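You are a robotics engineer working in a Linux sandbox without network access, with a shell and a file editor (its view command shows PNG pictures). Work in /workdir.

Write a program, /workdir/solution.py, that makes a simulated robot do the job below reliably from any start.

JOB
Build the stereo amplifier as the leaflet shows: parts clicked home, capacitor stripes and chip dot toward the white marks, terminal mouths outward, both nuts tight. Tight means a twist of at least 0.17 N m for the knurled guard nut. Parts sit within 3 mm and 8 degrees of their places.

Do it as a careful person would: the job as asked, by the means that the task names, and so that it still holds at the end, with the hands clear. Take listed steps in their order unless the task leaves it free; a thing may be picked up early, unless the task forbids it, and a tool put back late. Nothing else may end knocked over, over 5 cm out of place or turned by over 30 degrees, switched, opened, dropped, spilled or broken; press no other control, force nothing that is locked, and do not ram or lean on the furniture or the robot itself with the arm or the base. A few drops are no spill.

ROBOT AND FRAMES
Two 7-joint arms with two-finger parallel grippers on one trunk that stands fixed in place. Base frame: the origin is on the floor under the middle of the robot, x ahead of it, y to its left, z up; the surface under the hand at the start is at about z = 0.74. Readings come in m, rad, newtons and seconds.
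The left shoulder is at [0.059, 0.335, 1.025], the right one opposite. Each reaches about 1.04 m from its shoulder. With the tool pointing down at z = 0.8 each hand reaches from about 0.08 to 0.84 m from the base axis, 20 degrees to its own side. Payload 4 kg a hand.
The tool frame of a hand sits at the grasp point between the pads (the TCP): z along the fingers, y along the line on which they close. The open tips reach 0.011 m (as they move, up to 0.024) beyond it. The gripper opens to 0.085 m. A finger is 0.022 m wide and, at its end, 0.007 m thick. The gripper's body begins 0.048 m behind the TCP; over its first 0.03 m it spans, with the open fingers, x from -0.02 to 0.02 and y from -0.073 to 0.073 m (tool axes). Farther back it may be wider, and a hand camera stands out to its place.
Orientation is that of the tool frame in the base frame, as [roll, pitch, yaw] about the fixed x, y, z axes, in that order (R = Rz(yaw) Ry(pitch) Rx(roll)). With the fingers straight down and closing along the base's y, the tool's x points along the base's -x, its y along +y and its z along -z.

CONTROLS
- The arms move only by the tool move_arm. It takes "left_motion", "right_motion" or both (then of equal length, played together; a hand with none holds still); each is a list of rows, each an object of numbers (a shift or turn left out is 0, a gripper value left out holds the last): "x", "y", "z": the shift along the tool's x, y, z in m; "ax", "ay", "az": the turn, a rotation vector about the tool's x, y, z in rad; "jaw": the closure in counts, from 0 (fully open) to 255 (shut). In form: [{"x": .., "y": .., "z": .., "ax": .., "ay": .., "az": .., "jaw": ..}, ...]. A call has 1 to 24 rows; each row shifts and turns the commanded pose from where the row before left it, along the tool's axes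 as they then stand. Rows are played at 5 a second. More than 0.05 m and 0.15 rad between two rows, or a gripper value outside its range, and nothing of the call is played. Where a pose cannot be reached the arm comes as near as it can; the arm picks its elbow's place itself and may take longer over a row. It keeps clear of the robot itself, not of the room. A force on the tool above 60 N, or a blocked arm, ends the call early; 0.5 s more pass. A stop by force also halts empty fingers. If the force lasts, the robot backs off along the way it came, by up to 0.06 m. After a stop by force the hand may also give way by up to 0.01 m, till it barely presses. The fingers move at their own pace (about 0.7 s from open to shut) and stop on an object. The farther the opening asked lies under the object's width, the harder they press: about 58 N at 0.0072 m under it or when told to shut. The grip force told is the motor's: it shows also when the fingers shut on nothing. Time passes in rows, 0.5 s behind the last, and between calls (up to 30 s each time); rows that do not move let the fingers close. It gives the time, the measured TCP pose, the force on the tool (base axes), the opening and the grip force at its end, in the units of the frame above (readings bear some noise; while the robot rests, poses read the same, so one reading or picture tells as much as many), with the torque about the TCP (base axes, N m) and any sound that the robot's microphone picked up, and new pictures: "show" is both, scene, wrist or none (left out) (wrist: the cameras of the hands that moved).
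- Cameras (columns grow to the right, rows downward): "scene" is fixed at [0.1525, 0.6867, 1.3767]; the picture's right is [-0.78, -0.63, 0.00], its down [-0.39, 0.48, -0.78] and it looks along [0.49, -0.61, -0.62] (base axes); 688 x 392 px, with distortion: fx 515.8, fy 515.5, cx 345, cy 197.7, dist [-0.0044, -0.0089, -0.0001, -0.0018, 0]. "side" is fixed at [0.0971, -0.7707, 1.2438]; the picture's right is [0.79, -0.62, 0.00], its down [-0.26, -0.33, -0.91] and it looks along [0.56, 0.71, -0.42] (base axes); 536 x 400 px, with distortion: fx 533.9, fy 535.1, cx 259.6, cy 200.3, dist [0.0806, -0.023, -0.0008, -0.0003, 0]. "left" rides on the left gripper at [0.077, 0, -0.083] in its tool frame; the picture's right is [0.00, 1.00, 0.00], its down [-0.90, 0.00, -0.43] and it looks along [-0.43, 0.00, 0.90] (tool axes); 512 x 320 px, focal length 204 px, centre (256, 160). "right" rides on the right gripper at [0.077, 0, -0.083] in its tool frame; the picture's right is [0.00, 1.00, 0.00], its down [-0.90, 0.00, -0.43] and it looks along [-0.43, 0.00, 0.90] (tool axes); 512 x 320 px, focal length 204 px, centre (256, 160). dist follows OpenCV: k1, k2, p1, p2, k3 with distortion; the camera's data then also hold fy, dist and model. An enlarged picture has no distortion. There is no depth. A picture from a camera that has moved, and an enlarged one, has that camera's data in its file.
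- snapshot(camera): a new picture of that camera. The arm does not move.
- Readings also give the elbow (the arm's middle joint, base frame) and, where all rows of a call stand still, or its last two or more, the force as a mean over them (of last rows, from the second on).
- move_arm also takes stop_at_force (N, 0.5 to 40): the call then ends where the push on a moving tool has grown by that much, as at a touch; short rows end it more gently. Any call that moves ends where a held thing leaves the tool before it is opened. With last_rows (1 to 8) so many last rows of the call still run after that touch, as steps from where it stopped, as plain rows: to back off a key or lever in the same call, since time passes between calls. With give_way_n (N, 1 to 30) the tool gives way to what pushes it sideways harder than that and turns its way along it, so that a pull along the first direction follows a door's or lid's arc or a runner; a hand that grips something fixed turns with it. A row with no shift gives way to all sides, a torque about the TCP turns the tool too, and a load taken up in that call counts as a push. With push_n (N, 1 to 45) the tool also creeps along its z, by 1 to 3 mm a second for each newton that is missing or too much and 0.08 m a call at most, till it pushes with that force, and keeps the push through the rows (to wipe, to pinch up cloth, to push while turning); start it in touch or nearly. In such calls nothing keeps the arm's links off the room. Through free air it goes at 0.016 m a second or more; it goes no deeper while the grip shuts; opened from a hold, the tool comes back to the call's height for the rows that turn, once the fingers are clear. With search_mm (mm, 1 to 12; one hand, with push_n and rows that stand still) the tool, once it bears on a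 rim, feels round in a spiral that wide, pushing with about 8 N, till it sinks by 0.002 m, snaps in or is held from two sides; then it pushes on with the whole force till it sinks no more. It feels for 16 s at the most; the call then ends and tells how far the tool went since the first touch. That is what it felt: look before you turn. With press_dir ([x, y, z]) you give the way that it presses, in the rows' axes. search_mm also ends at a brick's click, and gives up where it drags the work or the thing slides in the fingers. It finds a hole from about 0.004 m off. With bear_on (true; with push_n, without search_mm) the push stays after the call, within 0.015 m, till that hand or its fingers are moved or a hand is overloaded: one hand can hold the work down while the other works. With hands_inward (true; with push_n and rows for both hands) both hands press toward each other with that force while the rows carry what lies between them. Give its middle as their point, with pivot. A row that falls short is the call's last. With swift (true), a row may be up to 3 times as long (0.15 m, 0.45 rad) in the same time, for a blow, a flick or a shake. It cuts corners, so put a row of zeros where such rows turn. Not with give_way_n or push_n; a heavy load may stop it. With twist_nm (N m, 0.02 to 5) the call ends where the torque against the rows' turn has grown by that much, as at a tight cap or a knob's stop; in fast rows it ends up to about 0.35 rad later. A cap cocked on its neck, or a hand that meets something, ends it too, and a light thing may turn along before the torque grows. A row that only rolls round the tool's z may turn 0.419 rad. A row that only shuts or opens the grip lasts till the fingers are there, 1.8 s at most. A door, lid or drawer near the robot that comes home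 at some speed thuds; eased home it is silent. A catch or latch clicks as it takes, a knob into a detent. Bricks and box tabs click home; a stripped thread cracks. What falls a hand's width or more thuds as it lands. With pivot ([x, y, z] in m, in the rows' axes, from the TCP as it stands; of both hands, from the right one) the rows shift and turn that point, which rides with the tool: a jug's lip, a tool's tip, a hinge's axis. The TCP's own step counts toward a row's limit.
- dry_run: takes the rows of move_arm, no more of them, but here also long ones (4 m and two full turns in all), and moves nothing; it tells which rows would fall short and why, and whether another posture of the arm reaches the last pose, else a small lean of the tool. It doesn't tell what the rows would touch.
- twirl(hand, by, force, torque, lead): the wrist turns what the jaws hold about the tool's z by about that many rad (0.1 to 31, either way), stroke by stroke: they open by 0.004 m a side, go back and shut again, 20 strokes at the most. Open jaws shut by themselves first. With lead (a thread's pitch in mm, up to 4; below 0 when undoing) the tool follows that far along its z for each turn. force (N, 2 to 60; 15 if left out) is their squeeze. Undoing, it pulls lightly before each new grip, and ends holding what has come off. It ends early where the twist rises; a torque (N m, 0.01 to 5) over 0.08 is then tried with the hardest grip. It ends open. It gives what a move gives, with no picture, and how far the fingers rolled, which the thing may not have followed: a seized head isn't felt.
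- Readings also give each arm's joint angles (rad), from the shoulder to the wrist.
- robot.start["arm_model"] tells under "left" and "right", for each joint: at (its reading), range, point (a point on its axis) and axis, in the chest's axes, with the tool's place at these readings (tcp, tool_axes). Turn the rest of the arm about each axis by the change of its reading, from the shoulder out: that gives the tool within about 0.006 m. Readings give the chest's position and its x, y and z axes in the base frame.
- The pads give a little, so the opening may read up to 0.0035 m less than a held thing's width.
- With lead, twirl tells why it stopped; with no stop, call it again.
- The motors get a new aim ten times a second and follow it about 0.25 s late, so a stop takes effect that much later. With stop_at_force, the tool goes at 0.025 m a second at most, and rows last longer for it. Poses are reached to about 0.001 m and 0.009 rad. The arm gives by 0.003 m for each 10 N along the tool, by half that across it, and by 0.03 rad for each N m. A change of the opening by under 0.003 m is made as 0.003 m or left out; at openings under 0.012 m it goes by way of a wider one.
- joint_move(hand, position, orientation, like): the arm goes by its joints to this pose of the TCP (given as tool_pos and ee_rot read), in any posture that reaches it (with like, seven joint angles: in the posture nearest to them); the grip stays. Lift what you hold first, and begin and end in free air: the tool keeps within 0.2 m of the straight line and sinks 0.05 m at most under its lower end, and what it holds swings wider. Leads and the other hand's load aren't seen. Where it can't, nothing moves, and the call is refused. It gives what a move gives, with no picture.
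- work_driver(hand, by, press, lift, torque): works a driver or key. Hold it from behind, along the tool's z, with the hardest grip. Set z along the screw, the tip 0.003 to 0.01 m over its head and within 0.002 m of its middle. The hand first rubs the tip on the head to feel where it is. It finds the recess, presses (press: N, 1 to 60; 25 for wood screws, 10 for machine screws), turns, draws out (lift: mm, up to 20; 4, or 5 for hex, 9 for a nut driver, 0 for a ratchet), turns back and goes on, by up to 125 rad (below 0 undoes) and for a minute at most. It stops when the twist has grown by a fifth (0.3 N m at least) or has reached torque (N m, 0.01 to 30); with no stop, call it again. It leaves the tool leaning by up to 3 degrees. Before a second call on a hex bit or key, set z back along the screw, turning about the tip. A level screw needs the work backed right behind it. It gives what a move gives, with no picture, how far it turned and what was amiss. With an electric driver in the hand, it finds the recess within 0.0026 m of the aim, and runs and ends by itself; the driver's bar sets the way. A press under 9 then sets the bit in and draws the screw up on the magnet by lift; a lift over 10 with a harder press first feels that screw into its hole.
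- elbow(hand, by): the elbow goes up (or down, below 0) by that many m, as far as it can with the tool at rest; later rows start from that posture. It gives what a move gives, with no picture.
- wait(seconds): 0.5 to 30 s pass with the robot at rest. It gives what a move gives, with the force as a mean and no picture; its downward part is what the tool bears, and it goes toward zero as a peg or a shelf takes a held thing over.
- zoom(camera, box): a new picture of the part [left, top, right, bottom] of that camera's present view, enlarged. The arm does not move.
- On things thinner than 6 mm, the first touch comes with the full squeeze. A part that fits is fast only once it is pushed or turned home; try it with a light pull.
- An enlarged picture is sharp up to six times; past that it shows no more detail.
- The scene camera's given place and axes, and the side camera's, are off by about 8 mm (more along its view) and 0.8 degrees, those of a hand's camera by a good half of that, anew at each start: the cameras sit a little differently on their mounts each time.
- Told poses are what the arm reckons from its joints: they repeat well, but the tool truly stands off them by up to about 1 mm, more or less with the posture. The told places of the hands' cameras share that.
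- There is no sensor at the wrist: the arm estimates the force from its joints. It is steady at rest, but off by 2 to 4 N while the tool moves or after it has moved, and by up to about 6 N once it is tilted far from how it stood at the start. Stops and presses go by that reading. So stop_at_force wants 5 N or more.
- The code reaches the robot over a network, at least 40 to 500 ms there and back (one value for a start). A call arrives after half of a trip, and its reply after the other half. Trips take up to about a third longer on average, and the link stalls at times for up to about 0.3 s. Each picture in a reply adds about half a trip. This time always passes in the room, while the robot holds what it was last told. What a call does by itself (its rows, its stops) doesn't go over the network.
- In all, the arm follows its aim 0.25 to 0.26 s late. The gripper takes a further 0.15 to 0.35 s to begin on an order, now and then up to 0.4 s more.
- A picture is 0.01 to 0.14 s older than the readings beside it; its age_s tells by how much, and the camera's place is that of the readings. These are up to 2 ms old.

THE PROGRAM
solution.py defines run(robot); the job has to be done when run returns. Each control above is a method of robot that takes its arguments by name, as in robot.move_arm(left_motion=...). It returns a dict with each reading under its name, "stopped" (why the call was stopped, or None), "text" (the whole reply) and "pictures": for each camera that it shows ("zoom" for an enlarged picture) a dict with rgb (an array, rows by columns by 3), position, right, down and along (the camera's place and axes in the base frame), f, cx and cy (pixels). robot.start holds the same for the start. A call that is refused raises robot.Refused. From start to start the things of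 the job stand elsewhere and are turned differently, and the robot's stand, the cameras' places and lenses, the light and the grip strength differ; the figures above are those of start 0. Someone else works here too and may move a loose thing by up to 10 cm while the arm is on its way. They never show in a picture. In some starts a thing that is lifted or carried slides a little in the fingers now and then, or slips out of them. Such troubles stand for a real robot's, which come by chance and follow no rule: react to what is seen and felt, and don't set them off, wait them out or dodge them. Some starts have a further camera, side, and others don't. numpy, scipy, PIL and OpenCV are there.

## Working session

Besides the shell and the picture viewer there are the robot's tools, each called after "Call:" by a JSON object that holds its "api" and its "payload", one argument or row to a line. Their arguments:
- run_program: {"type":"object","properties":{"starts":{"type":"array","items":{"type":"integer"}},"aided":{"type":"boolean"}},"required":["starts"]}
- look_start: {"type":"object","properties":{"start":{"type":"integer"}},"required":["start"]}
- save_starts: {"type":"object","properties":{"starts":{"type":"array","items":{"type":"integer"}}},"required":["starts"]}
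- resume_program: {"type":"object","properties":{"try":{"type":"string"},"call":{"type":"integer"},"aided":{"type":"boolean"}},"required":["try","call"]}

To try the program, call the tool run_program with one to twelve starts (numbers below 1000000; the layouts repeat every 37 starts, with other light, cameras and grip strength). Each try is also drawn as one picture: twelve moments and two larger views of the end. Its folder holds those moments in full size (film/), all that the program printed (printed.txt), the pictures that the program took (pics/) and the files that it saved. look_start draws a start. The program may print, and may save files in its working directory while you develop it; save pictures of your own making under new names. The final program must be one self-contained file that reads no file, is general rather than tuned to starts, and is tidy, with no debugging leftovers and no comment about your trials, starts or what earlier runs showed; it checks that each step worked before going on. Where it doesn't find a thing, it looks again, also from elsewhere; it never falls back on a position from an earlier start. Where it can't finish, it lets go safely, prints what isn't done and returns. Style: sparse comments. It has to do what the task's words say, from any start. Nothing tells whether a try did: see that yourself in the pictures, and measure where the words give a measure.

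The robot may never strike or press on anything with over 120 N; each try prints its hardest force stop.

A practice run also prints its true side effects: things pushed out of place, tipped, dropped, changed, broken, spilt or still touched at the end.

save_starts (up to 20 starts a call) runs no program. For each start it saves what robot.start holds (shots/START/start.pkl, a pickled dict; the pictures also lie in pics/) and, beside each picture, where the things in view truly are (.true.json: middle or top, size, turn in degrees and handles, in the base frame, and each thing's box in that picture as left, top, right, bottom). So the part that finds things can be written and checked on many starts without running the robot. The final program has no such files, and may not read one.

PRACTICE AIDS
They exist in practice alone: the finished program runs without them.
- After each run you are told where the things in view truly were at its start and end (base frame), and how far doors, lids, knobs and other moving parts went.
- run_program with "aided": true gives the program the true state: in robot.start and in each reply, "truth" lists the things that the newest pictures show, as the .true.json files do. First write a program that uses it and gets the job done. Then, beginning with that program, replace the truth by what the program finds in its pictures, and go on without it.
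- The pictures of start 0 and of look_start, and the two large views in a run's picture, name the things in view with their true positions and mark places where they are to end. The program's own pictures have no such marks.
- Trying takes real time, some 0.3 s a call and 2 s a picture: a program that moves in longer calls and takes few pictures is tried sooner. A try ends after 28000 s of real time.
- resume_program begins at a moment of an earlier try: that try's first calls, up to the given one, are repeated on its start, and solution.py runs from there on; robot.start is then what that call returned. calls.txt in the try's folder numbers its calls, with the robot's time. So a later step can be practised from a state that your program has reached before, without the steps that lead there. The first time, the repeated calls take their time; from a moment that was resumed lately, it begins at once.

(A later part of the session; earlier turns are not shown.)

```bash
cd /workdir; cat src/i_*.py src/j_*.py; cat dev/t_log.py dev/t_exp.py dev/t_res.py dev/build.py dev/lg.sh
```

```text
# ---------------------------------------------------------------- how to hold a part

SLACK = 7 * MM
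Grasps = namedtuple("Grasps", "turns widths spots costs")
Move = namedtuple("Move", "cost arm grasp hold width start end")


@functools.lru_cache(None)
def grasps_of(kind):
    """Ways to hold a kind: the tool's turns in the part's frame, and for each some places of the TCP with their costs."""
    rows = []
    for side, tilt in itertools.product(kind.sides, np.arange(0, 360, 10) * DEG):
        size, closing = np.r_[side.section, side.top - side.bottom], np.eye(3)[side.axis]
        middle = EZ * (side.top + side.bottom) / 2
        patch = np.stack(np.meshgrid(*(np.linspace(-s, s, int(s / 0.4) + 1) for s in size * (1 - closing) / 2)), -1).reshape(-1, 3)
        ahead = turn(closing * tilt) @ (EX if side.axis == 2 else -EZ)
        across = np.cross(closing, ahead)
        x, z = patch @ across, patch @ ahead
        steps = np.arange(-8, 9) * max(1.5, np.ptp(x) / 16) if kind.folds or abs(ahead[2]) < 0.999 else np.zeros(17)
        offset, depth = (a.ravel() for a in np.meshgrid(steps, z.min() + np.arange(3, 24) * (1 if np.ptp(z) > 14 else 0.7)))
        inset = np.minimum(FINGER / MM - np.abs(x - offset[:, None]), depth[:, None] - z)
        touch = np.clip(inset, 0, 1)
        touch /= touch.sum(1, keepdims=True) + 1e-9
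        spread = np.sqrt(np.maximum(touch @ (x * x + z * z) - (touch @ x) ** 2 - (touch @ z) ** 2, 1e-3))
        tips = middle + offset[:, None] * across + depth[:, None] * ahead
        costs = (7 / spread + 5 / inset.max(1).clip(0.01, 8) + 0.04 * np.abs(touch @ x - offset) + 0.03 * np.abs(touch @ x)
                 + 0.05 * np.maximum(depth - z.min() - 14, 0))
        lowest = tips[:, 2] - FINGER / MM * abs(across[2]) - 38 * max(ahead[2], 0)
        costs[(costs > 11) | (lowest < side.floor) | (depth - (kind.shape.hull / MM - middle).dot(ahead).min() > 36)] = np.inf
        width = size[side.axis] * MM
        for sense in (1, -1):
            rows.append((np.c_[sense * across, sense * closing, ahead], width, tips * MM - ahead * tip_depth(width), costs))
    return Grasps(*(np.array(column) for column in zip(*rows)))


class Stand:
    """What it costs each arm to use each grasp on a part that stands in one of some poses."""

    def __init__(self, arms, kind, poses, relief, lean=65 * DEG, lean_cost=1.0):
        grasps = self.grasps = grasps_of(kind)
        self.arms, self.poses = arms, poses
        self.costs = np.full((len(arms), *grasps.costs.shape), np.inf, np.float32)
        self.choice = np.zeros(self.costs.shape, np.uint8)
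        for k, pose in enumerate(poses):
            tools = pose @ frame(grasps.turns, grasps.spots.mean(1))
            leans, skews = np.arccos(-tools[:, 2, 2].clip(-1, 1)), np.abs(tools[:, 2, 1])
            strains = np.array([np.maximum(arm.strain(tools), arm.strain(shifted(tools, EZ * 0.05))) for arm in arms])
            efforts = 5 * np.maximum(strains - 0.3, 0) ** 2 + 0.3 * strains + lean_cost * leans ** 2 + 2 * skews
            efforts[(strains > 0.92) | (leans > lean + 0.01) | (skews > 0.6)] = np.inf
            for g in np.flatnonzero(np.isfinite(efforts).any(0)):
                worth = np.isfinite(grasps.costs[g]) & (efforts[:, g, None] < self.costs[:, g]).any(0)
                worth[worth] = relief.admits(tools[g, :3, :3], apply(pose, grasps.spots[g, worth]), grasps.widths[g] + SLACK)
                better = worth & (efforts[:, g, None] < self.costs[:, g])
                self.costs[:, g] = np.where(better, efforts[:, g, None], self.costs[:, g])
                self.choice[:, g][better] = k
        self.usable = np.isfinite(self.costs).any((0, 2))

    def move_to(self, other):
        """The best way to take the part from here to there."""
        shared = np.flatnonzero(self.usable & other.usable)
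        if not len(shared):
            return Move(np.inf, *[None] * 6)
        costs = self.costs[:, shared] + other.costs[:, shared] + self.grasps.costs[shared]
        a, g, m = np.unravel_index(costs.argmin(), costs.shape)
        cost, g = costs[a, g, m], shared[g]
        return Move(cost, self.arms[a], (a, g), frame(self.grasps.turns[g], self.grasps.spots[g, m]), self.grasps.widths[g],
                    self.poses[self.choice[a, g, m]], other.poses[other.choice[a, g, m]])


def views_of(kind, pose):
    """The poses that tell the same of a part; a round one is first spun till its x is level."""
    if not kind.folds:
        pose = pose @ frame(spin(np.arctan2(-pose[2, 0], pose[2, 1])))
        return pose @ kind.twins[::2 if abs(pose[2, 2]) > 0.8 else 12]
    return pose @ kind.twins


def resting(kind, R, spot):
    return frame(R, spot - [*(R @ kind.shape.middle)[:2], (kind.shape.hull @ R[2]).min()])


def free_spots(arms, relief, near):
    """Level places with room round them to put a part down on, the best first."""
    x, y = np.meshgrid(np.arange(-0.26, 0.13, 0.01), np.arange(-0.42, 0.45, 0.01), indexing="ij")
    spots = np.stack([x, y, 0 * x], -1).reshape(-1, 3)
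    spots[:, 2] = relief.height(spots)
    ring = heading(np.arange(16) * np.pi / 8, np.full(16, np.pi / 2)).T
    level = (np.abs(relief.height(spots[:, None] + 0.035 * ring) - spots[:, 2:]).max(1) < MM) & (spots[:, 2] < MAT + MM)
    spots = spots[level & (relief.height(spots, 30) < spots[:, 2] + MM)]
    crowding = sum(np.mean(relief.height(spots[:, None] + r * ring, 14) > spots[:, 2:] + 0.01, 1) for r in (0.05, 0.075, 0.1))
    spans = np.array([np.abs(np.linalg.norm((spots - arm.shoulder)[:, :2], axis=1) - 0.53) for arm in arms])
    costs = 1.5 * crowding + 8 * spans.min(0) + 5 * spans.max(0) + np.linalg.norm(spots - near, axis=1)
    while np.isfinite(costs).any():
        spot = spots[costs.argmin()]
        costs[np.linalg.norm(spots - spot, axis=1) < 0.09] = np.inf
        yield spot


def plan(arms, kind, pose, place, relief, failed=()):
    """The next move toward the place, and whether it ends there or on the bench, for a new grasp."""
    detour = 3.5
    here = Stand(arms, kind, views_of(kind, pose), relief)
    there = Stand(arms, kind, views_of(kind, shifted(place, EZ * kind.short)), relief, kind.lean, 3.0)
    for grasp in failed:
        here.costs[grasp] += 3
    direct = here.move_to(there)
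    best, total = direct, direct.cost
    rests = kind.turns(kind.ups, 30 * DEG)
    for k, spot in enumerate(free_spots(arms, relief, pose[:3, 3]) if rests else ()):
        if total < 2 * grasps_of(kind).costs.min() + detour + 2 + 6 * k or k > 5:
            break
        stages = [Stand(arms, kind, views_of(kind, resting(kind, R, spot)), relief) for R in rests]
        onward = np.array([stage.move_to(there).cost for stage in stages])
        moves = [here.move_to(stage) for stage in stages]
        for stage, move, rest in zip(stages, moves, onward):
            if np.isfinite(move.cost) and not np.isfinite(rest):
                rest = detour + min([stage.move_to(stages[j]).cost + onward[j] for j in np.argsort(onward)[:12]])
            if move.cost + detour + rest < total:
                best, total = move, move.cost + detour + rest
    if not np.isfinite(total):
        raise Trouble(f"no way to take the {kind.name} to its place")
    return best, best is direct


def pressing_pose(arms, active, top, relief):
    """An arm, and the pose in which its shut fingers touch the top of a part."""
    poses = frame(ATTITUDES, top - ATTITUDES @ (EZ * tip_depth(SHUT)))[:9 * 24]
    poses = poses[[relief.admits(T[:3, :3], T[None, :3, 3] - EZ * 3 * MM, SHUT)[0] for T in poses]]
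    options = [(arm.strain(poses).clip(0.3) + 4 * np.arccos(-poses[:, 2, 2].clip(-1, 1)) + 0.2 * (arm is not active)
                + 0.05 * np.abs(arm.posture(poses)[2] - arm.joints[6]), arm) for arm in arms]
    costs, arm = min(options, key=lambda option: option[0].min())
    return arm, poses[costs.argmin()]


# ---------------------------------------------------------------- taking parts and putting them in

class Assembly(Workshop):

    def window(self, kind):
        return min(0.075 + 2.2 * kind.shape.radius, 0.4)

    def sight(self, arm, thing, pose):
        """The part's pose as the hand above it sees it, and the place it is seen from."""
        kind = thing.kind
        arm.rest()
        view = arm.photo(thing.spot, self.window(kind))
        screens, best = self.screens(thing.spot, thing), None
        for shift in [0 * EZ] + [4 * MM * heading(a * DEG) for a in range(0, 360, 60)]:
            prior = held_loosely(shifted(pose, shift), np.eye(3), (3, 3, 0.25), (0.3, 0.3, 4))
            seen = rated([view], kind, prior[0], (3, 2, 1, 0.6, 0.5), prior, screens)
            best = seen if best is None or seen.merit > best.merit else best
            if convincing(best) and best.support > 0.78:
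                break
        log('sight', keep(view, 'sight'), best.support, best.merit, (best.pose[:3, 3] - pose[:3, 3]) * 1e3, gap(pose, best.pose)[3:] / DEG)
        if not convincing(best):
            raise Gone(f"the {kind.name} isn't where it was")
        return kind.twin_near(best.pose, pose), view.pose[:3, 3]

    def pick(self, thing, move):
        """Takes the part; gives its pose in the tool's frame."""
        arm, kind, others = move.arm, thing.kind, self.relief([thing])
        held, opening = inverse(move.hold), move.width + SLACK
        self.take_turn(arm)
        pose = lifted(move.start, thing.error)
        arm.travel(lifted(pose @ move.hold, 0.05), self.relief(), opening=opening)
        arm.route(lifted(move.end @ move.hold, 0.02), others)
        pose, eye = self.sight(arm, thing, pose)
        room = others.room(apply(move.start @ move.hold, hand_points(round(opening / MM))[0]), 0)
        grasp, sounding = pose @ move.hold, room < 3 * MM
        arm.follow(line(arm.aim, lifted(grasp, 0.035)))
        touched = arm.feel_down(lifted(grasp, -(room + 3 * MM) * sounding), 7)
        miss = arm.tool[2, 3] - grasp[2, 3]
        log('down', touched, room * 1e3, (arm.tool[:3, 3] - grasp[:3, 3]) * 1e3, arm.force)
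        if touched and miss > 3 * MM:
            arm.rise(0.05)
            raise Trouble(f"the fingers met something beside the {kind.name}")
        if touched:
            ray = eye - thing.spot
            pose = shifted(pose, ray / ray[2] * (miss + (room if sounding else 0)))
            grasp = pose @ move.hold
        arm.settle(grasp, 0.5 * MM)
        middle = kind.shape.middle
        held = shifted(held, (apply(inverse(arm.tool) @ pose, middle) - apply(held, middle)) * [1, 0, 1])
        arm.grip(move.width - 9 * MM)
        log('grip', arm.opening * 1e3, move.width * 1e3, arm.force, gap(grasp, arm.tool) * 1e3)
        if abs(arm.opening - move.width) > 1.6 * MM:
            arm.grip(max(opening, arm.opening + 4 * MM))
            arm.rise(0.05)
            raise Gone(f"the fingers didn't close on the {kind.name} as they should")
        thing.carried = True
        arm.rise(0.045)
        arm.rest()
        return self.in_hand(arm, arm.photo(apply(arm.tool @ held, middle), self.window(kind)), thing, held)

    def in_hand(self, arm, view, thing, held):
        """How the part sits between the pads."""
        kind, pose = thing.kind, view.tool @ held
        screens = [(BOARD, self.board), *self.screens(pose[:3, 3], thing)]
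        prior = held_loosely(pose, view.tool[:3, :3], (0.5, 0.3, 0.5), (0.3, 2, 0.3))
        seen = rated([view], kind, pose, (2.5, 1.5, 0.8, 0.5), prior, screens)
        new = inverse(view.tool) @ kind.twin_near(seen.pose, pose)
        view.held, view.name = held, kind.name
        log('hand', keep(view, 'hand'), seen.support, seen.merit, (apply(new, kind.shape.middle) - apply(held, kind.shape.middle)) * 1e3, held[:3, :3] @ gap(held, new)[3:] / DEG, arm.opening * 1e3)
        return new

    def carry(self, arm, thing, held, goal):
        shape = thing.kind.shape
        arm.travel(goal @ inverse(held), self.relief([thing]), apply(held, np.vstack([shape.hull[::3], shape.edge[::8]])))
        arm.rest()

    def let_go(self, thing, move, pose):
        move.arm.grip(move.width + SLACK)
        thing.carried = False
        thing.see(thing.kind, pose)
        move.arm.rise(0.05)

    def put_down(self, thing, move, held):
        arm, kind = move.arm, thing.kind
        self.carry(arm, thing, held, lifted(move.end, 0.03))
        held = self.in_hand(arm, arm.photo(apply(arm.tool @ held, kind.shape.middle), self.window(kind)), thing, held)
        goal = move.end @ inverse(held)
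        arm.follow(line(arm.aim, lifted(goal, 0.008)))
        touched = arm.feel_down(lifted(goal, -4 * MM))
        log('put', touched, (arm.tool[:3, 3] - goal[:3, 3]) * 1e3, arm.force)
        self.let_go(thing, move, arm.tool @ held)

    def see_board(self, view, screens):
        """The board's pose as this view has it, with the arm's error in that posture."""
        seen = fit([view], BOARD, self.board, (2.5, 1.5, 0.8, 0.5), (self.board, stiffness(MM, 0.1 * DEG)), screens)
        point = view.onto_level(view.size / 2, 0)
        log('board', seen.support, len(seen.matches[0][0].points), (apply(seen.pose @ inverse(self.board), point) - point) * 1e3, gap(self.board, seen.pose)[3:] / DEG)
        if seen.support < 0.45:
            raise Trouble("the board isn't where it was")
        return seen.pose

    def line_up(self, thing, move, held, seat, rim):
        """Brings the part over its seat; gives its pose in the hand, and the board's."""
        arm, kind = move.arm, thing.kind
        self.carry(arm, thing, held, lifted(self.board @ seat, rim + 0.007))
        middle = apply(arm.tool @ held, kind.shape.middle)
        view = arm.photo(lifted(frame(p=middle), -rim / 2 - 0.008)[:3, 3], self.window(kind) + 0.04 + rim)
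        held = self.in_hand(arm, view, thing, held)
        return held, self.see_board(view, self.screens(middle, thing) + [(kind.shape, view.tool @ held)])

    def insert(self, thing, move, held, place):
        """Sets the part into its place, as far as the fingers' hold can push it; tells whether it snapped in."""
        arm, kind = move.arm, thing.kind
        seat = kind.twin_near(place, inverse(self.board) @ move.end)
        rim = kind.rim - place[2, 3]
        for attempt in range(3):
            held, board = self.line_up(thing, move, held, seat, rim)
            goal = board @ seat @ inverse(held)
            arm.settle(lifted(goal, rim + 2.5 * MM))
            arm.feel_down(lifted(goal, -4 * MM))
            height = lambda: arm.tool[2, 3] - goal[2, 3]
            log('touch', (arm.tool[:3, 3] - goal[:3, 3]) * 1e3, 'rim', rim * 1e3, arm.force, extra(arm.reply))
            home = snapped(arm.reply)
            if height() > rim - max(1.2 * MM, rim / 4) and kind is not NUT:
                home |= arm.push(22 if kind.clicks else 10, search_mm=3)
                arm.ease_off()
                arm.feel_down(lifted(arm.aim, -height() - 4 * MM))
                log('searched', (arm.tool[:3, 3] - goal[:3, 3]) * 1e3)
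            if kind.clicks and not home:
                home = arm.push(14) or arm.push(25)
                arm.ease_off()
            log('pushed', home, (arm.tool[:3, 3] - goal[:3, 3]) * 1e3)
            if kind is NUT:
                self.screw(arm, goal)
            if home or height() < rim - max(1.2 * MM, rim / 4):
                self.let_go(thing, move, self.board @ seat)
                return home
            arm.rise(rim + 0.008 - height())
        raise Trouble(f"the {kind.name} doesn't go in")

    def screw(self, arm, goal):
        arm.push(6)
        for _ in range(6):
            reply = arm.note(self.robot.twirl(hand=arm.hand, by=25, force=20, torque=0.26, lead=0.8))
            arm.aim = arm.tool
            log('twirl', (arm.tool[:3, 3] - goal[:3, 3]) * 1e3, arm.force, arm.joints[6], reply['stopped'], extra(reply))
            if reply["stopped"] or "twist" in reply["text"]:
                break

    def inspect(self, arm, thing, place):
        """The part's pose on the board, as the hand above it sees it."""
        kind = thing.kind
        arm.rest()
        view = arm.photo(thing.spot, self.window(kind) + 0.04)
        board = self.see_board(view, self.screens(thing.spot))
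        seat = board @ place
        prior = held_loosely(seat, np.eye(3), (0.4, 0.4, 2), (2, 2, 2))
        seen = rated([view], kind, seat, prior=prior, screens=[(BOARD, board), *self.screens(thing.spot, thing)])
        log('seated', keep(view, 'seated'), seen.support, seen.merit, (seen.pose[:3, 3] - seat[:3, 3]) * 1e3, gap(seat, seen.pose)[3:] / DEG)
        return seen

    def press_home(self, thing, place):
        """Presses on the part's top with shut fingers."""
        kind = thing.kind
        top = apply(self.board @ place, EZ * kind.shape.high[2])
        arm, pose = pressing_pose(self.arms, self.active, top, self.relief([thing]))
        self.take_turn(arm)
        arm.travel(lifted(pose, 0.03), self.relief(), opening=SHUT)
        arm.feel_down(lifted(pose, -3 * MM))
        log('press', arm.hand, (arm.tool[:3, 3] - pose[:3, 3]) * 1e3)
        home = arm.push(20) or arm.push(33) or arm.push(45)
        arm.ease_off()
        log('pressed', home, (arm.tool[:3, 3] - pose[:3, 3]) * 1e3)
        arm.rise(0.04)
        return home

    def build_in(self, kind, place):
        for attempt in range(10):
            thing = next(t for t in self.things if t.kind is kind and t.place is None)
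            move, last = plan(self.arms, kind, thing.true_pose, self.board @ place, self.relief([thing]), thing.failed)
            sg = lambda T: round(float(np.sign(T[2, 0]) * angle(T[:3, 2], -EZ) / DEG))
            log('== PLAN', kind.name, move.arm.hand, sg(move.start @ move.hold), sg(move.end @ move.hold), float(move.cost), last, thing.spot * 1e3, move.end[:3, 3] * 1e3)
            try:
                held = self.pick(thing, move)
                if not last:
                    self.put_down(thing, move, held)
                    continue
                home = self.insert(thing, move, held, place)
                thing.place = place
                self.inspect(move.arm, thing, place)
                if kind.clicks and not home:
                    self.press_home(thing, place)
                return
            except Gone as trouble:
                log('GONE', trouble, move.arm.tool[:3, 3] * 1e3, move.arm.opening * 1e3)
                near = move.arm.tool[:3, 3] if thing.carried else thing.spot
                self.things.remove(thing)
                self.gather(near)
            except Trouble as trouble:
                log('TROUBLE', trouble)
                if thing.carried:
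                    raise
                thing.failed.append(move.grasp)
        raise Trouble(f"the {kind.name} couldn't be put in")


import pickle, time, collections, traceback
np.set_printoptions(precision=1, suppress=True, linewidth=220)
_n = collections.Counter(); _t0 = time.time()
def log(*a):
    with open('log.txt', 'a') as f: print(f'[{time.time()-_t0:.0f}]', *(f'{x:.2f}' if isinstance(x, float) else x for x in a), file=f)
def keep(v, n):
    _n[n] += 1; n = f'{n}_{_n[n]:03d}'
    d = {k: x for k, x in v.__dict__.items() if k in ('rgb','f','centre','size','told','pose','hand','opening','tool','held','name')}
    pickle.dump(d, open(n + '.pkl', 'wb')); return n
def extra(reply):
    return ' | '.join(l for l in reply['text'].split('\n') if not re.match(r'\s*(left_|right_|time_s|chest|(left|right) joints allow)', l))[:400].replace('the force on the tool changed by as much as was asked; the commanded pose now lies on the row\'s line, as far along as the tool got', 'touch')
def checkpoint(w, name):
    d = dict(things=[{**t.__dict__, 'kind': t.kind.name} for t in w.things if t.kind], leaflet=w.leaflet, board=w.board, heights=w.bench.heights.astype(np.float16), active=w.active.hand,
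             arms=[{k: v for k, v in a.__dict__.items() if k not in ('robot', 'reply')} for a in w.arms])
    pickle.dump(d, open(name + '.ck', 'wb')); log('CHECKPOINT', name, 'time', w.active.reply['time_s'])
def restore(robot, path):
    d = pickle.load(open(path, 'rb')); w = Assembly.__new__(Assembly); w.robot = robot; w.arms = []
    for s in d['arms']:
        a = Arm.__new__(Arm); a.__dict__.update(s); a.robot = robot; w.arms.append(a)
    w.active = w.arms[HANDS.index(d['active'])]; w.leaflet = d['leaflet']; w.board = d.get('board', HERE); w.bench = bare_bench(w.leaflet); w.surveyed = True; w.overviews = []
    w.bench = Relief(np.where(d['heights'] > .013, np.maximum(d['heights'], w.bench.heights), w.bench.heights).astype(np.float32))
    w.clutter = np.zeros(Relief.SIZE, np.uint8); w.things = []
    for s in d['things']:
        t = Thing(None); t.__dict__.update(s); t.kind = [k for k in KIT if k.name == s['kind']][0]; w.things.append(t)
    for a in w.arms: a.rest()
    return w
def build(w, skip=0, stop=99):
    todo = [(k, p) for k in KIT for p in k.places]
    for n, (kind, place) in list(enumerate(todo))[skip:stop]:
        w.build_in(kind, place); checkpoint(w, f'p{n + 1}')

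def run(robot):
    try:
        w = Assembly(robot)
        w.get_bearings(); w.find_plate(); w.gather(); checkpoint(w, 'p0')
        build(w)
        for a in w.arms: w.park(a)
    except Exception:
        log(traceback.format_exc()); print(traceback.format_exc()[-200:])

def run(robot):
    try:
        w = restore(robot, '/workdir/runs/012_start8/found.ck')
        w.gather(np.array([.17, -.347, 0])); checkpoint(w, 'p0')
        build(w)
        for a in w.arms: w.park(a)
    except Exception:
        log(traceback.format_exc()); print(traceback.format_exc()[-200:])
import glob,sys
src=''.join(open(f).read() for f in sorted(glob.glob('/workdir/src/[a-y]_*.py')))
open('/workdir/dev/S.py','w').write(src)
if len(sys.argv)>1:
    open('/workdir/solution.py','w').write(src+''.join(open(f).read() for f in sys.argv[1:] if f!='final'))
#!/bin/bash
# lg.sh RUN [egrep pattern to keep]
grep -v -E '^\[[0-9]+\] (cal|sv|mount|exam|CHECKPOINT) ' /workdir/runs/$1/log.txt | grep -E "${2:-.}" | sed -E 's/^\[[0-9]+\] //; s/ +/ /g; s/\[ /[/g; s/ \]/]/g; s/(sight|hand|seated)_//' | cut -c1-${3:-170}
```

```bash
cd /workdir; dev/lg.sh 013_start8 . 150 | head -230
```

```text
search ['tone knob'] [0.2 -0.3 0.]
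== PLAN relay left 0 0 1.72 True [5.5 290.9 -12.2] [0. 1. 2.]
sight 001 0.91 67.48 [-0. 0.5 0.] [-0.1 0.3 0.4]
down False 5.84 [2.2 1.6 -1.7] [-1.3 -0.2 0.2]
grip 15.60 15.50 [-1.2 -0. 0.2] [0.1 -0.5 -0.4 -0.4 -3.5 0.3]
hand 001 0.89 85.30 [-0.3 0.1 0.8] [0. 0.4 0.1] 15.60
hand 002 0.74 -32.70 [0.3 0.3 -0.1] [0.1 -0.9 -0.1] 15.60
board 0.80 484 [-0.4 -0.5 0.6] [0.1 -0. -0.]
touch [0.3 -0.2 1.4] rim 3.80 [-0.1 -1.2 1.6] stopped in row 3 (left hand): touch
 push 14 {} [-0.9 0.5 34.7] F [0.6 -2.2 11.4] 
 push 25 {} [-0.9 0.6 34.5] F [-0.2 -2. 23.4] 
 push 2 {} [-0.8 0.4 34.8] F [1.6 -2.1 6.2] 
pushed False [0.1 -0.1 1.3]
board 0.82 576 [-0.5 -0.3 0.6] [0.1 -0.1 -0.1]
seated 001 0.90 -32.64 [-0.4 0.1 1.6] [-0.7 1.2 -1.]
press left [0.5 -0.5 2.7]
 push 20 {} [0.4 0.8 43.5] F [-0.4 -0.4 16.7] 
 push 33 {} [-0. 0.7 42.6] F [-1.7 0.6 30.8] heard: snap
 push 2 {} [-0.3 0.3 42.8] F [-0.4 -0.4 8.8] 
pressed True [-0.3 -0.7 1.7]
== PLAN fuse left 50 -40 10.32 True [89.5 377.5 -17.] [0. 85. 4.]
sight 002 0.89 52.40 [-0.6 0.2 0.] [-0.2 -0. 0.]
down True 1.86 [0.9 -0.8 -2.5] [-2.6 0.2 4.]
grip 18.90 19.00 [-0.8 -0.4 1.8] [0.2 0.2 -0.2 2.6 3.1 3.4]
hand 003 0.88 5.68 [-0.5 0.2 1.2] [0.1 3.9 -0.1] 18.90
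hand 004 0.66 -33.29 [0.3 -0. 0.6] [-0.2 1.2 0.1] 18.90
board 0.83 666 [0.6 -0.6 0.6] [-0.2 0.1 -0.]
touch [-0.2 -0.3 3.5] rim 8.00 [-1.4 -1.9 1.9] stopped in row 4 (left hand): touch
 push 14 {} [-26.5 84.2 33.2] F [-2.1 -2.5 12.3] 
 push 25 {} [-29. 84.3 31.] F [-3.9 -1.9 23.] 
 push 2 {} [-28.5 84.1 31.8] F [-5. -0.9 8.2] 
pushed False [-2.6 -0.3 1.7]
board 0.86 665 [0.2 -0.8 0.4] [-0.2 0. -0.]
seated 002 0.83 -52.06 [-0.3 0.1 2.9] [-4.3 -11.6 0.8]
press left [0.5 0.9 4.5]
 push 20 {} [0.7 86.1 48.3] F [-0.8 2.3 16.9] 
 push 33 {} [0.7 85.8 46.7] F [0. 2.4 31.2] 
 push 45 {} [2.3 85.9 42.5] F [3.8 1.2 42.2] heard: snap
 push 2 {} [0.4 85.2 43.4] F [2.2 0.3 12.8] 
pressed True [0.4 0.2 -1.1]
== PLAN chip left 0 0 2.23 True [12.5 388.3 -14.5] [48. 0. 2.]
SHORT left 15 0.00 0.47 left hand would fall short: row 9, 10, 11, 12, 13, 14, 15 (row 9: joint 7 at its end (1 is at the shoulder); short by 0.008 m 
SHORT left 15 0.00 0.47 left hand would fall short: row 10, 11, 12, 13, 14, 15 (row 10: joint 7 at its end (1 is at the shoulder); short by 0.023 m an
SHORT left 15 0.00 0.47 left hand would fall short: row 10, 11, 12, 13, 14, 15 (row 10: joint 7 at its end (1 is at the shoulder); short by 0.02 m and
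SHORT left 19 0.00 0.34 left hand would fall short: row 11, 12, 13, 14, 15, 16, 17, 18, 19 (row 11: joint 5, 7 at its end (1 is at the shoulder); shor
SHORT left 19 0.00 0.34 left hand would fall short: row 11, 12, 13, 14, 15, 16, 17, 18, 19 (row 11: joint 5, 7 at its end (1 is at the shoulder); shor
SHORT left 18 0.00 0.34 left hand would fall short: row 10, 11, 12, 13, 14, 15, 16, 17, 18 (row 10: joint 5, 7 at its end (1 is at the shoulder); shor
sight 003 0.95 131.48 [0.4 -0.4 0.1] [0. -0. -0.3]
down False 5.68 [0.6 -0.1 -0.7] [-0.9 0.4 2.7]
grip 15.90 16.00 [-0.6 -0.5 0.6] [-0.7 0.9 0.3 7. 8.8 -5.8]
hand 005 0.84 95.25 [0.1 0.1 0.4] [-0.1 2.1 -0.] 15.90
SHORT left 19 0.00 0.36 left hand would fall short: row 11, 12, 13, 14, 15, 16, 17, 18, 19 (row 11: joint 5, 7 at its end (1 is at the shoulder); shor
SHORT left 19 0.00 0.36 left hand would fall short: row 11, 12, 13, 14, 15, 16, 17, 18, 19 (row 11: joint 5, 7 at its end (1 is at the shoulder); shor
SHORT left 18 0.00 0.36 left hand would fall short: row 10, 11, 12, 13, 14, 15, 16, 17, 18 (row 10: joint 5, 7 at its end (1 is at the shoulder); shor
hand 006 0.36 -8.29 [0.2 -0.2 0.1] [-0. -5.9 -0.1] 15.90
board 0.83 367 [-0.6 -0.7 0.6] [0.1 -0.1 -0.]
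touch [-0.6 1.2 6.5] rim 3.80 [-0.3 -0.6 1.2] stopped in row 3 (left hand): touch
 push 22 {'search_mm': 3} [48. 2.2 37.1] F [0. -1. 9.5] the left tool went since the first touch: [0.0009, -0.0004, -0.0022] | stopped in row 6 (left 
 push 2 {} [48. 2.1 37.] F [0.1 -1.2 2.1] 
searched [0.7 0.5 4.6]
 push 14 {} [48.2 1.8 36.8] F [-0.1 -0.7 11.3] 
 push 25 {} [47.6 1.9 36.4] F [-0.9 -0. 23.4] 
 push 2 {} [48.1 1.8 36.9] F [0.2 -0.7 7.7] 
pushed False [0.6 0.3 4.4]
hand 007 0.63 67.42 [0.6 0. 0.9] [-0. -0.3 0.] 15.90
board 0.81 328 [-0.6 -0.3 0.5] [0. -0.1 0.]
touch [0.2 -0.4 4.1] rim 3.80 [-0.5 -0.2 1.5] stopped in row 3 (left hand): touch
 push 22 {'search_mm': 3} [46.8 1.3 36.8] F [0.6 -1.6 9.] the left tool went since the first touch: [-0.001, 0.0005, -0.0004]
 push 2 {} [47.1 1.2 37.] F [0.2 3.2 3.9] 
searched [-0.3 -0. 3.7]
 push 14 {} [46.7 1.4 36.5] F [0.9 3.5 11.6] 
 push 25 {} [47.1 1.8 35.3] F [0.3 5. 22.6] heard: snap
 push 2 {} [47.4 1.6 35.4] F [0.8 4.8 7.7] 
pushed True [-0.1 0.5 2.1]
board 0.80 454 [-0.6 -0.2 0.6] [0. 0. 0.]
seated 003 0.87 87.91 [-0.1 0.1 0.6] [0.4 0.2 -0.2]
== PLAN terminal right 0 0 1.79 False [128.8 -100.7 -12.2] [-205.8 96.6 -21.2]
SHORT left 13 0.00 0.82 left hand would fall short: row 10, 11, 12, 13 (row 10: joint 6, 7 at its end (1 is at the shoulder); short by 0.013 m and 0.0
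SHORT left 13 0.00 0.82 left hand would fall short: row 10, 11, 12, 13 (row 10: joint 6, 7 at its end (1 is at the shoulder); short by 0.013 m and 0.0
SHORT left 13 0.00 0.82 left hand would fall short: row 10, 11, 12, 13 (row 10: joint 6, 7 at its end (1 is at the shoulder); short by 0.011 m and 0.0
sight 004 0.91 99.97 [-0.2 -1.9 0.1] [-0. -0.1 -0.]
down True 1.27 [3.2 -2. -0.8] [0.1 0.5 1.8]
grip 18.00 18.00 [1.6 -0.5 -0.] [-0.5 0.2 0.1 1.9 -7.6 -3.9]
hand 008 0.82 55.99 [-1.8 -0.1 0.4] [0.1 0.5 0.1] 18.00
hand 009 0.74 27.59 [-0.8 -0.1 0.5] [0.1 0. 0.] 18.00
put True [0.9 1.4 0.3] [-1. 1.4 0.4]
== PLAN terminal right 50 -40 4.67 True [-199.1 91.4 -20.9] [0. -89.4 2.]
sight 005 0.88 102.34 [2. 0.8 0.1] [0.5 -0.1 0.1]
down True 1.46 [0.4 -0.6 -1.] [1.7 0.7 1.5]
grip 20.10 20.00 [0.3 0.2 -0.5] [0. -0.3 -0. -4.9 2.8 -2.2]
hand 010 0.79 79.50 [0. -0.1 0.3] [0.2 -0.5 -0.2] 20.10
hand 011 0.67 27.42 [-0.1 -0.1 0.1] [0. -1.2 -0.] 20.10
board 0.72 827 [-0.5 -0.3 1.1] [-0. -0.2 -0.1]
touch [0.5 0.7 1.9] rim 3.80 [-0.3 2.5 1.3] stopped in row 3 (right hand): touch
 push 14 {} [-0.3 -107.2 34.] F [-0.4 2. 10.5] 
 push 25 {} [-0.5 -107.2 32.6] F [-1.7 0.9 23.4] heard: snap
 push 2 {} [-0.3 -106.9 32.9] F [-0.4 1.3 6.7] 
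pushed True [0.4 0.8 0.5]
board 0.77 1216 [-0.3 -0.5 0.7] [-0.1 -0.2 -0.1]
seated 004 0.80 35.15 [-0.1 -0.1 0.7] [0.9 -0. 0.4]
== PLAN terminal right 24 -30 2.75 False [181.9 -98.5 -15.7] [-203.1 98.2 -18.2]
sight 006 0.86 84.22 [1.2 -1.2 -0.] [0.2 -0.4 0.2]
down False 1.23 [0.1 -0.1 -0.6] [-1.8 0.7 6.3]
grip 18.00 18.00 [2.1 2.3 2.4] [0.2 0.8 -0. 3.5 -0.2 -2.6]
hand 012 0.86 -10.08 [-0.7 -0.1 0.] [0. 4.9 0.1] 18.00
hand 013 0.90 78.97 [-0.4 -0.1 0.3] [0. -1.6 0.1] 18.00
put True [0.5 0.7 0.7] [1.3 0.6 -0.3]
== PLAN terminal right 60 -30 4.35 True [-199.5 90.6 -17.4] [-50. -89.4 2.]
sight 007 0.80 44.62 [2.4 0.4 0.2] [0.3 0.2 0.1]
down False 1.41 [-0.5 -0.1 -1.2] [0. 0.8 5.5]
grip 14.10 14.00 [-0.1 1.8 2.] [0. 0.2 -0.6 1.3 6.1 -3.2]
hand 014 0.77 32.11 [-0.6 -0.3 0.6] [-0.1 0.3 0.1] 14.10
hand 015 0.69 -8.92 [-0.1 -0. 0.2] [0. -0.3 0.3] 14.10
board 0.76 218 [-0.8 -1.1 0.2] [0.2 -0.1 -0.]
touch [0.7 1.2 2.6] rim 3.80 [-0.1 3.9 -0.7] stopped in row 3 (right hand): touch
 push 14 {} [-37.3 -90. 36.9] F [1.8 4.2 11.6] 
 push 25 {} [-37.3 -89.7 35.9] F [2.5 4.8 21.8] heard: snap
 push 2 {} [-37.3 -89.6 35.9] F [2.8 4.5 4.7] 
pushed True [0.4 1.4 1.4]
board 0.85 267 [0.2 -1.3 0.6] [0.2 -0.2 0.]
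seated 005 0.71 -111.06 [0.2 0.2 0.5] [0.3 -0.1 0.5]
== PLAN choke left 0 0 2.01 True [-151.7 271.9 -21.2] [0. 43. 2.]
sight 008 0.89 57.16 [0.3 -0.5 0.1] [0.1 -0.2 0.1]
down False 5.31 [0.7 -0.4 -1.2] [-0.7 -0.6 1.3]
grip 16.80 17.00 [-1.3 -1.5 1.4] [-0.2 -0.2 0.8 2.3 2.8 0.8]
hand 016 0.84 23.70 [-0.2 0. 0.3] [0. -1.4 -0.] 16.80
hand 017 0.85 19.82 [-0.1 0. -0.1] [0. 3.4 -0.] 16.80
board 0.78 437 [0.3 -0.6 0.7] [-0.1 0.1 0.]
touch [0.1 -0.2 1.8] rim 3.80 [-0.5 -1.6 1.1] stopped in row 3 (left hand): touch
 push 14 {} [-0.5 42. 32.6] F [-2. -0.6 12.3] 
 push 25 {} [-1. 42.1 31.2] F [-3.4 0.1 23.1] heard: snap
 push 2 {} [-0.9 42.1 31.3] F [-2.9 -1.4 6.5] 
pushed True [-0.4 -0.3 0.1]
board 0.77 566 [0.2 -0.5 0.2] [-0.1 0.1 0.1]
seated 006 0.85 24.36 [-0.5 -0. 1.7] [0.6 1. 0.5]
== PLAN choke left 0 0 1.84 True [-62.1 459.7 -21.8] [0. -41. 2.]
sight 009 0.78 46.19 [-0.6 -0. -0.] [-0. 0.1 -0.]
down False 5.31 [-0.8 -0.1 -0.3] [0.3 -0.6 0.5]
grip 16.80 17.00 [-0.6 -0.8 0.3] [0. -0.1 0.1 0. 6.6 -3.4]
hand 018 0.87 35.85 [0.1 0. 1.4] [-0. -0.6 0.1] 16.80
hand 019 0.87 25.21 [-0.1 0. 0.6] [-0.1 1.8 0.1] 16.80
board 0.86 407 [0.2 -0.5 0.9] [-0. 0.1 0.1]
touch [-0. -0.1 2.] rim 3.80 [0.4 -0.6 1.] stopped in row 3 (left hand): touch
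 push 14 {} [-0.4 -41.7 35.6] F [-0.1 -0.5 11.2] 
 push 25 {} [-0.6 -41.8 34.1] F [-1.9 0. 23.4] heard: snap
 push 2 {} [-0.3 -41.9 34.] F [0. -3.1 6.8] 
pushed True [-0. -0.4 0.]
board 0.80 513 [0.3 -0.5 0.6] [-0.1 0.1 0.1]
seated 007 0.92 32.09 [-0.4 -0.1 2.] [0.5 -1.9 0.4]
== PLAN capacitor left 0 0 2.00 False [83.4 454. -17.5] [-211.1 102.5 -16.6]
SHORT left 19 1.19 0.44 left hand would fall short: row 16, 17, 18, 19 (row 16: joint 7 at its end (1 is at the shoulder); short by 0.029 m and 0.244 
SHORT left 16 1.44 0.44 left hand would fall short: row 14, 15, 16 (row 14: joint 7 at its end (1 is at the shoulder); short by 0.01 m and 0.087 rad; 
SHORT left 16 1.36 0.44 left hand would fall short: row 14, 15, 16 (row 14: joint 7 at its end (1 is at the shoulder); short by 0.006 m and 0.052 rad;
sight 010 0.86 138.38 [0.4 0.5 0.1] [-0.7 -0.7 0.1]
down False 5.04 [1.4 -1.3 -0.7] [0.1 -0.8 1.4]
grip 21.90 22.00 [-0. -1.4 0.5] [-0.6 0.1 -0.6 -1.8 6.5 -5.5]
hand 020 0.81 103.79 [-0. 0.2 0.8] [0. -0. -0.3] 21.90
hand 021 0.74 95.34 [-0.2 0.1 0.4] [0. -0. -0.] 21.90
put True [1. -0.2 -1.1] [-0.6 -2.3 2.]
== PLAN capacitor right 60 -30 4.36 True [-198.9 89.8 -17.7] [48. 61. 2.]
SHORT left 16 1.18 0.76 left hand would fall short: row 13, 14, 15, 16 (row 13: joint 6, 7 at its end (1 is at the shoulder); short by 0.014 m and 0.1
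SHORT left 16 1.24 0.76 left hand would fall short: row 13, 14, 15, 16 (row 13: joint 6, 7 at its end (1 is at the shoulder); short by 0.016 m and 0.1
SHORT left 16 1.29 0.76 left hand would fall short: row 13, 14, 15, 16 (row 13: joint 6, 7 at its end (1 is at the shoulder); short by 0.02 m and 0.10
sight 011 0.85 99.93 [-0.7 2.5 0.5] [-0. -0.1 0.1]
down True 2.38 [0.6 -2.3 -0.3] [2. 3.9 0.9]
grip 21.90 22.00 [-0.3 2. 0.1] [-0.2 -0.2 -0.2 5.4 2.1 -4.2]
hand 022 0.80 57.65 [-0.8 -0.1 1.] [0.1 4.4 -0.1] 21.90
hand 023 0.55 10.66 [0. 0. 0.1] [0.1 0.7 -0.2] 21.90
board 0.72 463 [-0.3 -1.3 1.6] [-0.1 -0.3 -0.1]
touch [-0.1 1.1 1.9] rim 3.80 [-0.3 0.8 2.] stopped in row 3 (right hand): touch
 push 14 {} [47.2 44.8 42.7] F [-0.8 -0.2 10.2] 
 push 25 {} [46.9 46. 41.1] F [-0.5 2.4 22.1] heard: snap
 push 2 {} [47. 46.4 41.3] F [0.4 4.9 6.8] 
pushed True [-0.4 2.1 -0.6]
board 0.80 486 [-0.6 -0.9 1.2] [-0.1 -0.2 -0.]
seated 008 0.67 71.76 [-0.1 -0.8 -0.2] [-5.6 -0.3 2.7]
== PLAN capacitor left 0 0 2.00 False [89.3 296.1 -9.5] [-211.1 102.5 -16.6]
sight 012 0.81 106.78 [-1. 0.4 -0.1] [-0.7 0. -0.]
down False 5.04 [2. 0.1 -0.2] [0. -1.2 1.2]
grip 21.90 22.00 [0.5 -0.9 0.6] [-0.2 -0.3 -0.1 -3.5 -0.4 0.9]
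hand 024 0.86 116.08 [0.2 0.1 0.4] [-0.2 1. -0.4] 21.90
hand 025 0.74 90.72 [-0.2 0.1 0.3] [-0.2 -0.5 0.] 21.90
put True [0.9 0.1 -1.2] [0. -1.7 0.9]
== PLAN capacitor right 60 -30 4.18 True [-199.2 90.2 -17.8] [48. -61. 2.]
SHORT left 16 1.21 0.88 left hand would fall short: row 13, 14, 15, 16 (row 13: joint 6, 7 at its end (1 is at the shoulder); short by 0.014 m and 0.1
SHORT left 16 1.26 0.88 left hand would fall short: row 13, 14, 15, 16 (row 13: joint 6, 7 at its end (1 is at the shoulder); short by 0.015 m and 0.1
SHORT left 16 1.31 0.88 left hand would fall short: row 13, 14, 15, 16 (row 13: joint 6, 7 at its end (1 is at the shoulder); short by 0.019 m and 0.1
sight 013 0.84 95.97 [-0.5 2.1 0.5] [0.2 0.2 0.1]
down True 1.48 [0.3 -0.9 0.] [1.7 0.5 -1.9]
grip 21.90 22.00 [1.5 1.9 -0.1] [0.6 0.3 -0.3 -3.3 -2.3 1.3]
hand 026 0.82 54.94 [-0.2 -0.3 0.3] [-0.1 3.6 0.3] 21.90
hand 027 0.49 -8.50 [-0.1 0.1 0.] [0. -0.2 0.1] 21.90
board 0.69 622 [-0.1 -1.8 1.4] [-0.1 -0.3 -0.1]
touch [0.6 1.1 2.1] rim 3.80 [0.1 0.7 -0.2] stopped in row 3 (right hand): touch
 push 14 {} [47.7 -74.9 35.1] F [0. 1.3 11.4] 
 push 25 {} [47.2 -74.5 33.8] F [0.4 1.5 22.5] heard: snap
 push 2 {} [47.3 -74.3 33.9] F [1. 1.8 6.4] 
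pushed True [-0.1 1.4 0.1]
board 0.76 1035 [-0.3 -1.3 1.2] [-0.1 -0.3 -0.1]
seated 009 0.65 49.34 [-0.1 -0.4 -0.2] [-4.5 -0.1 2.7]
== PLAN heat sink left 10 10 1.80 True [169.9 439.9 -18.1] [48. 0. 14.3]
sight 014 0.88 164.20 [-0.4 0.4 0.1] [-0.2 0. -0.1]
down False 3.70 [1.7 -0.1 1.4] [0.3 -1.5 1.5]
grip 30.00 30.00 [-0.6 -1. 1.1] [0.7 -0.2 -0.4 -2.4 -1.7 0.1]
hand 028 0.80 113.57 [-1. 0.1 1.3] [-0.1 -0.4 0.] 30.00
hand 029 0.49 6.03 [-1. 0.1 2.] [0.1 1.4 -0.2] 30.00
board 0.81 490 [0.1 -0. 0.9] [-0.2 0.1 0.]
touch [0.4 -0.2 1.4] rim 11.70 [-0.1 -1.2 1.1] stopped in row 5 (left hand): touch
 push 14 {} [48.6 2.4 53.7] F [-1. -0.7 11.4] 
 push 25 {} [48.4 2.6 53.7] F [-1.1 -0.7 23.4] 
 push 2 {} [48.9 2.2 53.8] F [-1. -0.6 7.6] 
pushed False [0.5 -0.2 1.4]
board 0.83 518 [-0.2 -0.2 1.] [-0.1 0.1 0.1]
seated 010 0.85 125.99 [0.3 -0.1 0.1] [-0.2 0.6 0.3]
press left [0.3 -0.4 1.]
 push 20 {} [47.9 -0.1 61.3] F [0.1 -1.4 16.1] 
 push 33 {} [47.2 0.1 61.4] F [0.2 -1.6 30.5] 
 push 45 {} [46.9 0.3 61.4] F [0.2 -1.9 43.5] 
 push 2 {} [48. -0.2 61.5] F [-0.5 -1.2 15.3] 
pressed False [-0. -0.2 1.1]
== PLAN sleeve left 10 10 2.43 True [-181.4 -291.7 -5.6] [48. 97. 41.3]
sight 015 0.90 73.26 [0.4 0.2 -0.] [0. 0.1 2.8]
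down False 24.07 [0.4 0.9 -1.5] [-0.4 -1.6 1.1]
grip 12.90 13.00 [-1.3 -1.2 0.9] [-0.3 0.3 -0.1 -2.2 1.2 0.]
hand 030 0.73 -41.93 [0.4 0.1 0.6] [0. -0. 0.] 12.90
hand 031 0.73 -33.20 [-0. 0. 0.1] [-0.1 0.2 -0.] 12.30
board 0.80 667 [-0.6 0.1 -0.7] [-0.3 0.3 0.1]
touch [-0.4 -0.6 13.4] rim 59.00 [-0.8 -2.1 -0.5] stopped in row 15 (left hand): touch
pushed False [-0.4 -0.6 13.4]
board 0.78 328 [-0.3 0.1 -0.] [-0.1 0. 0.1]
```

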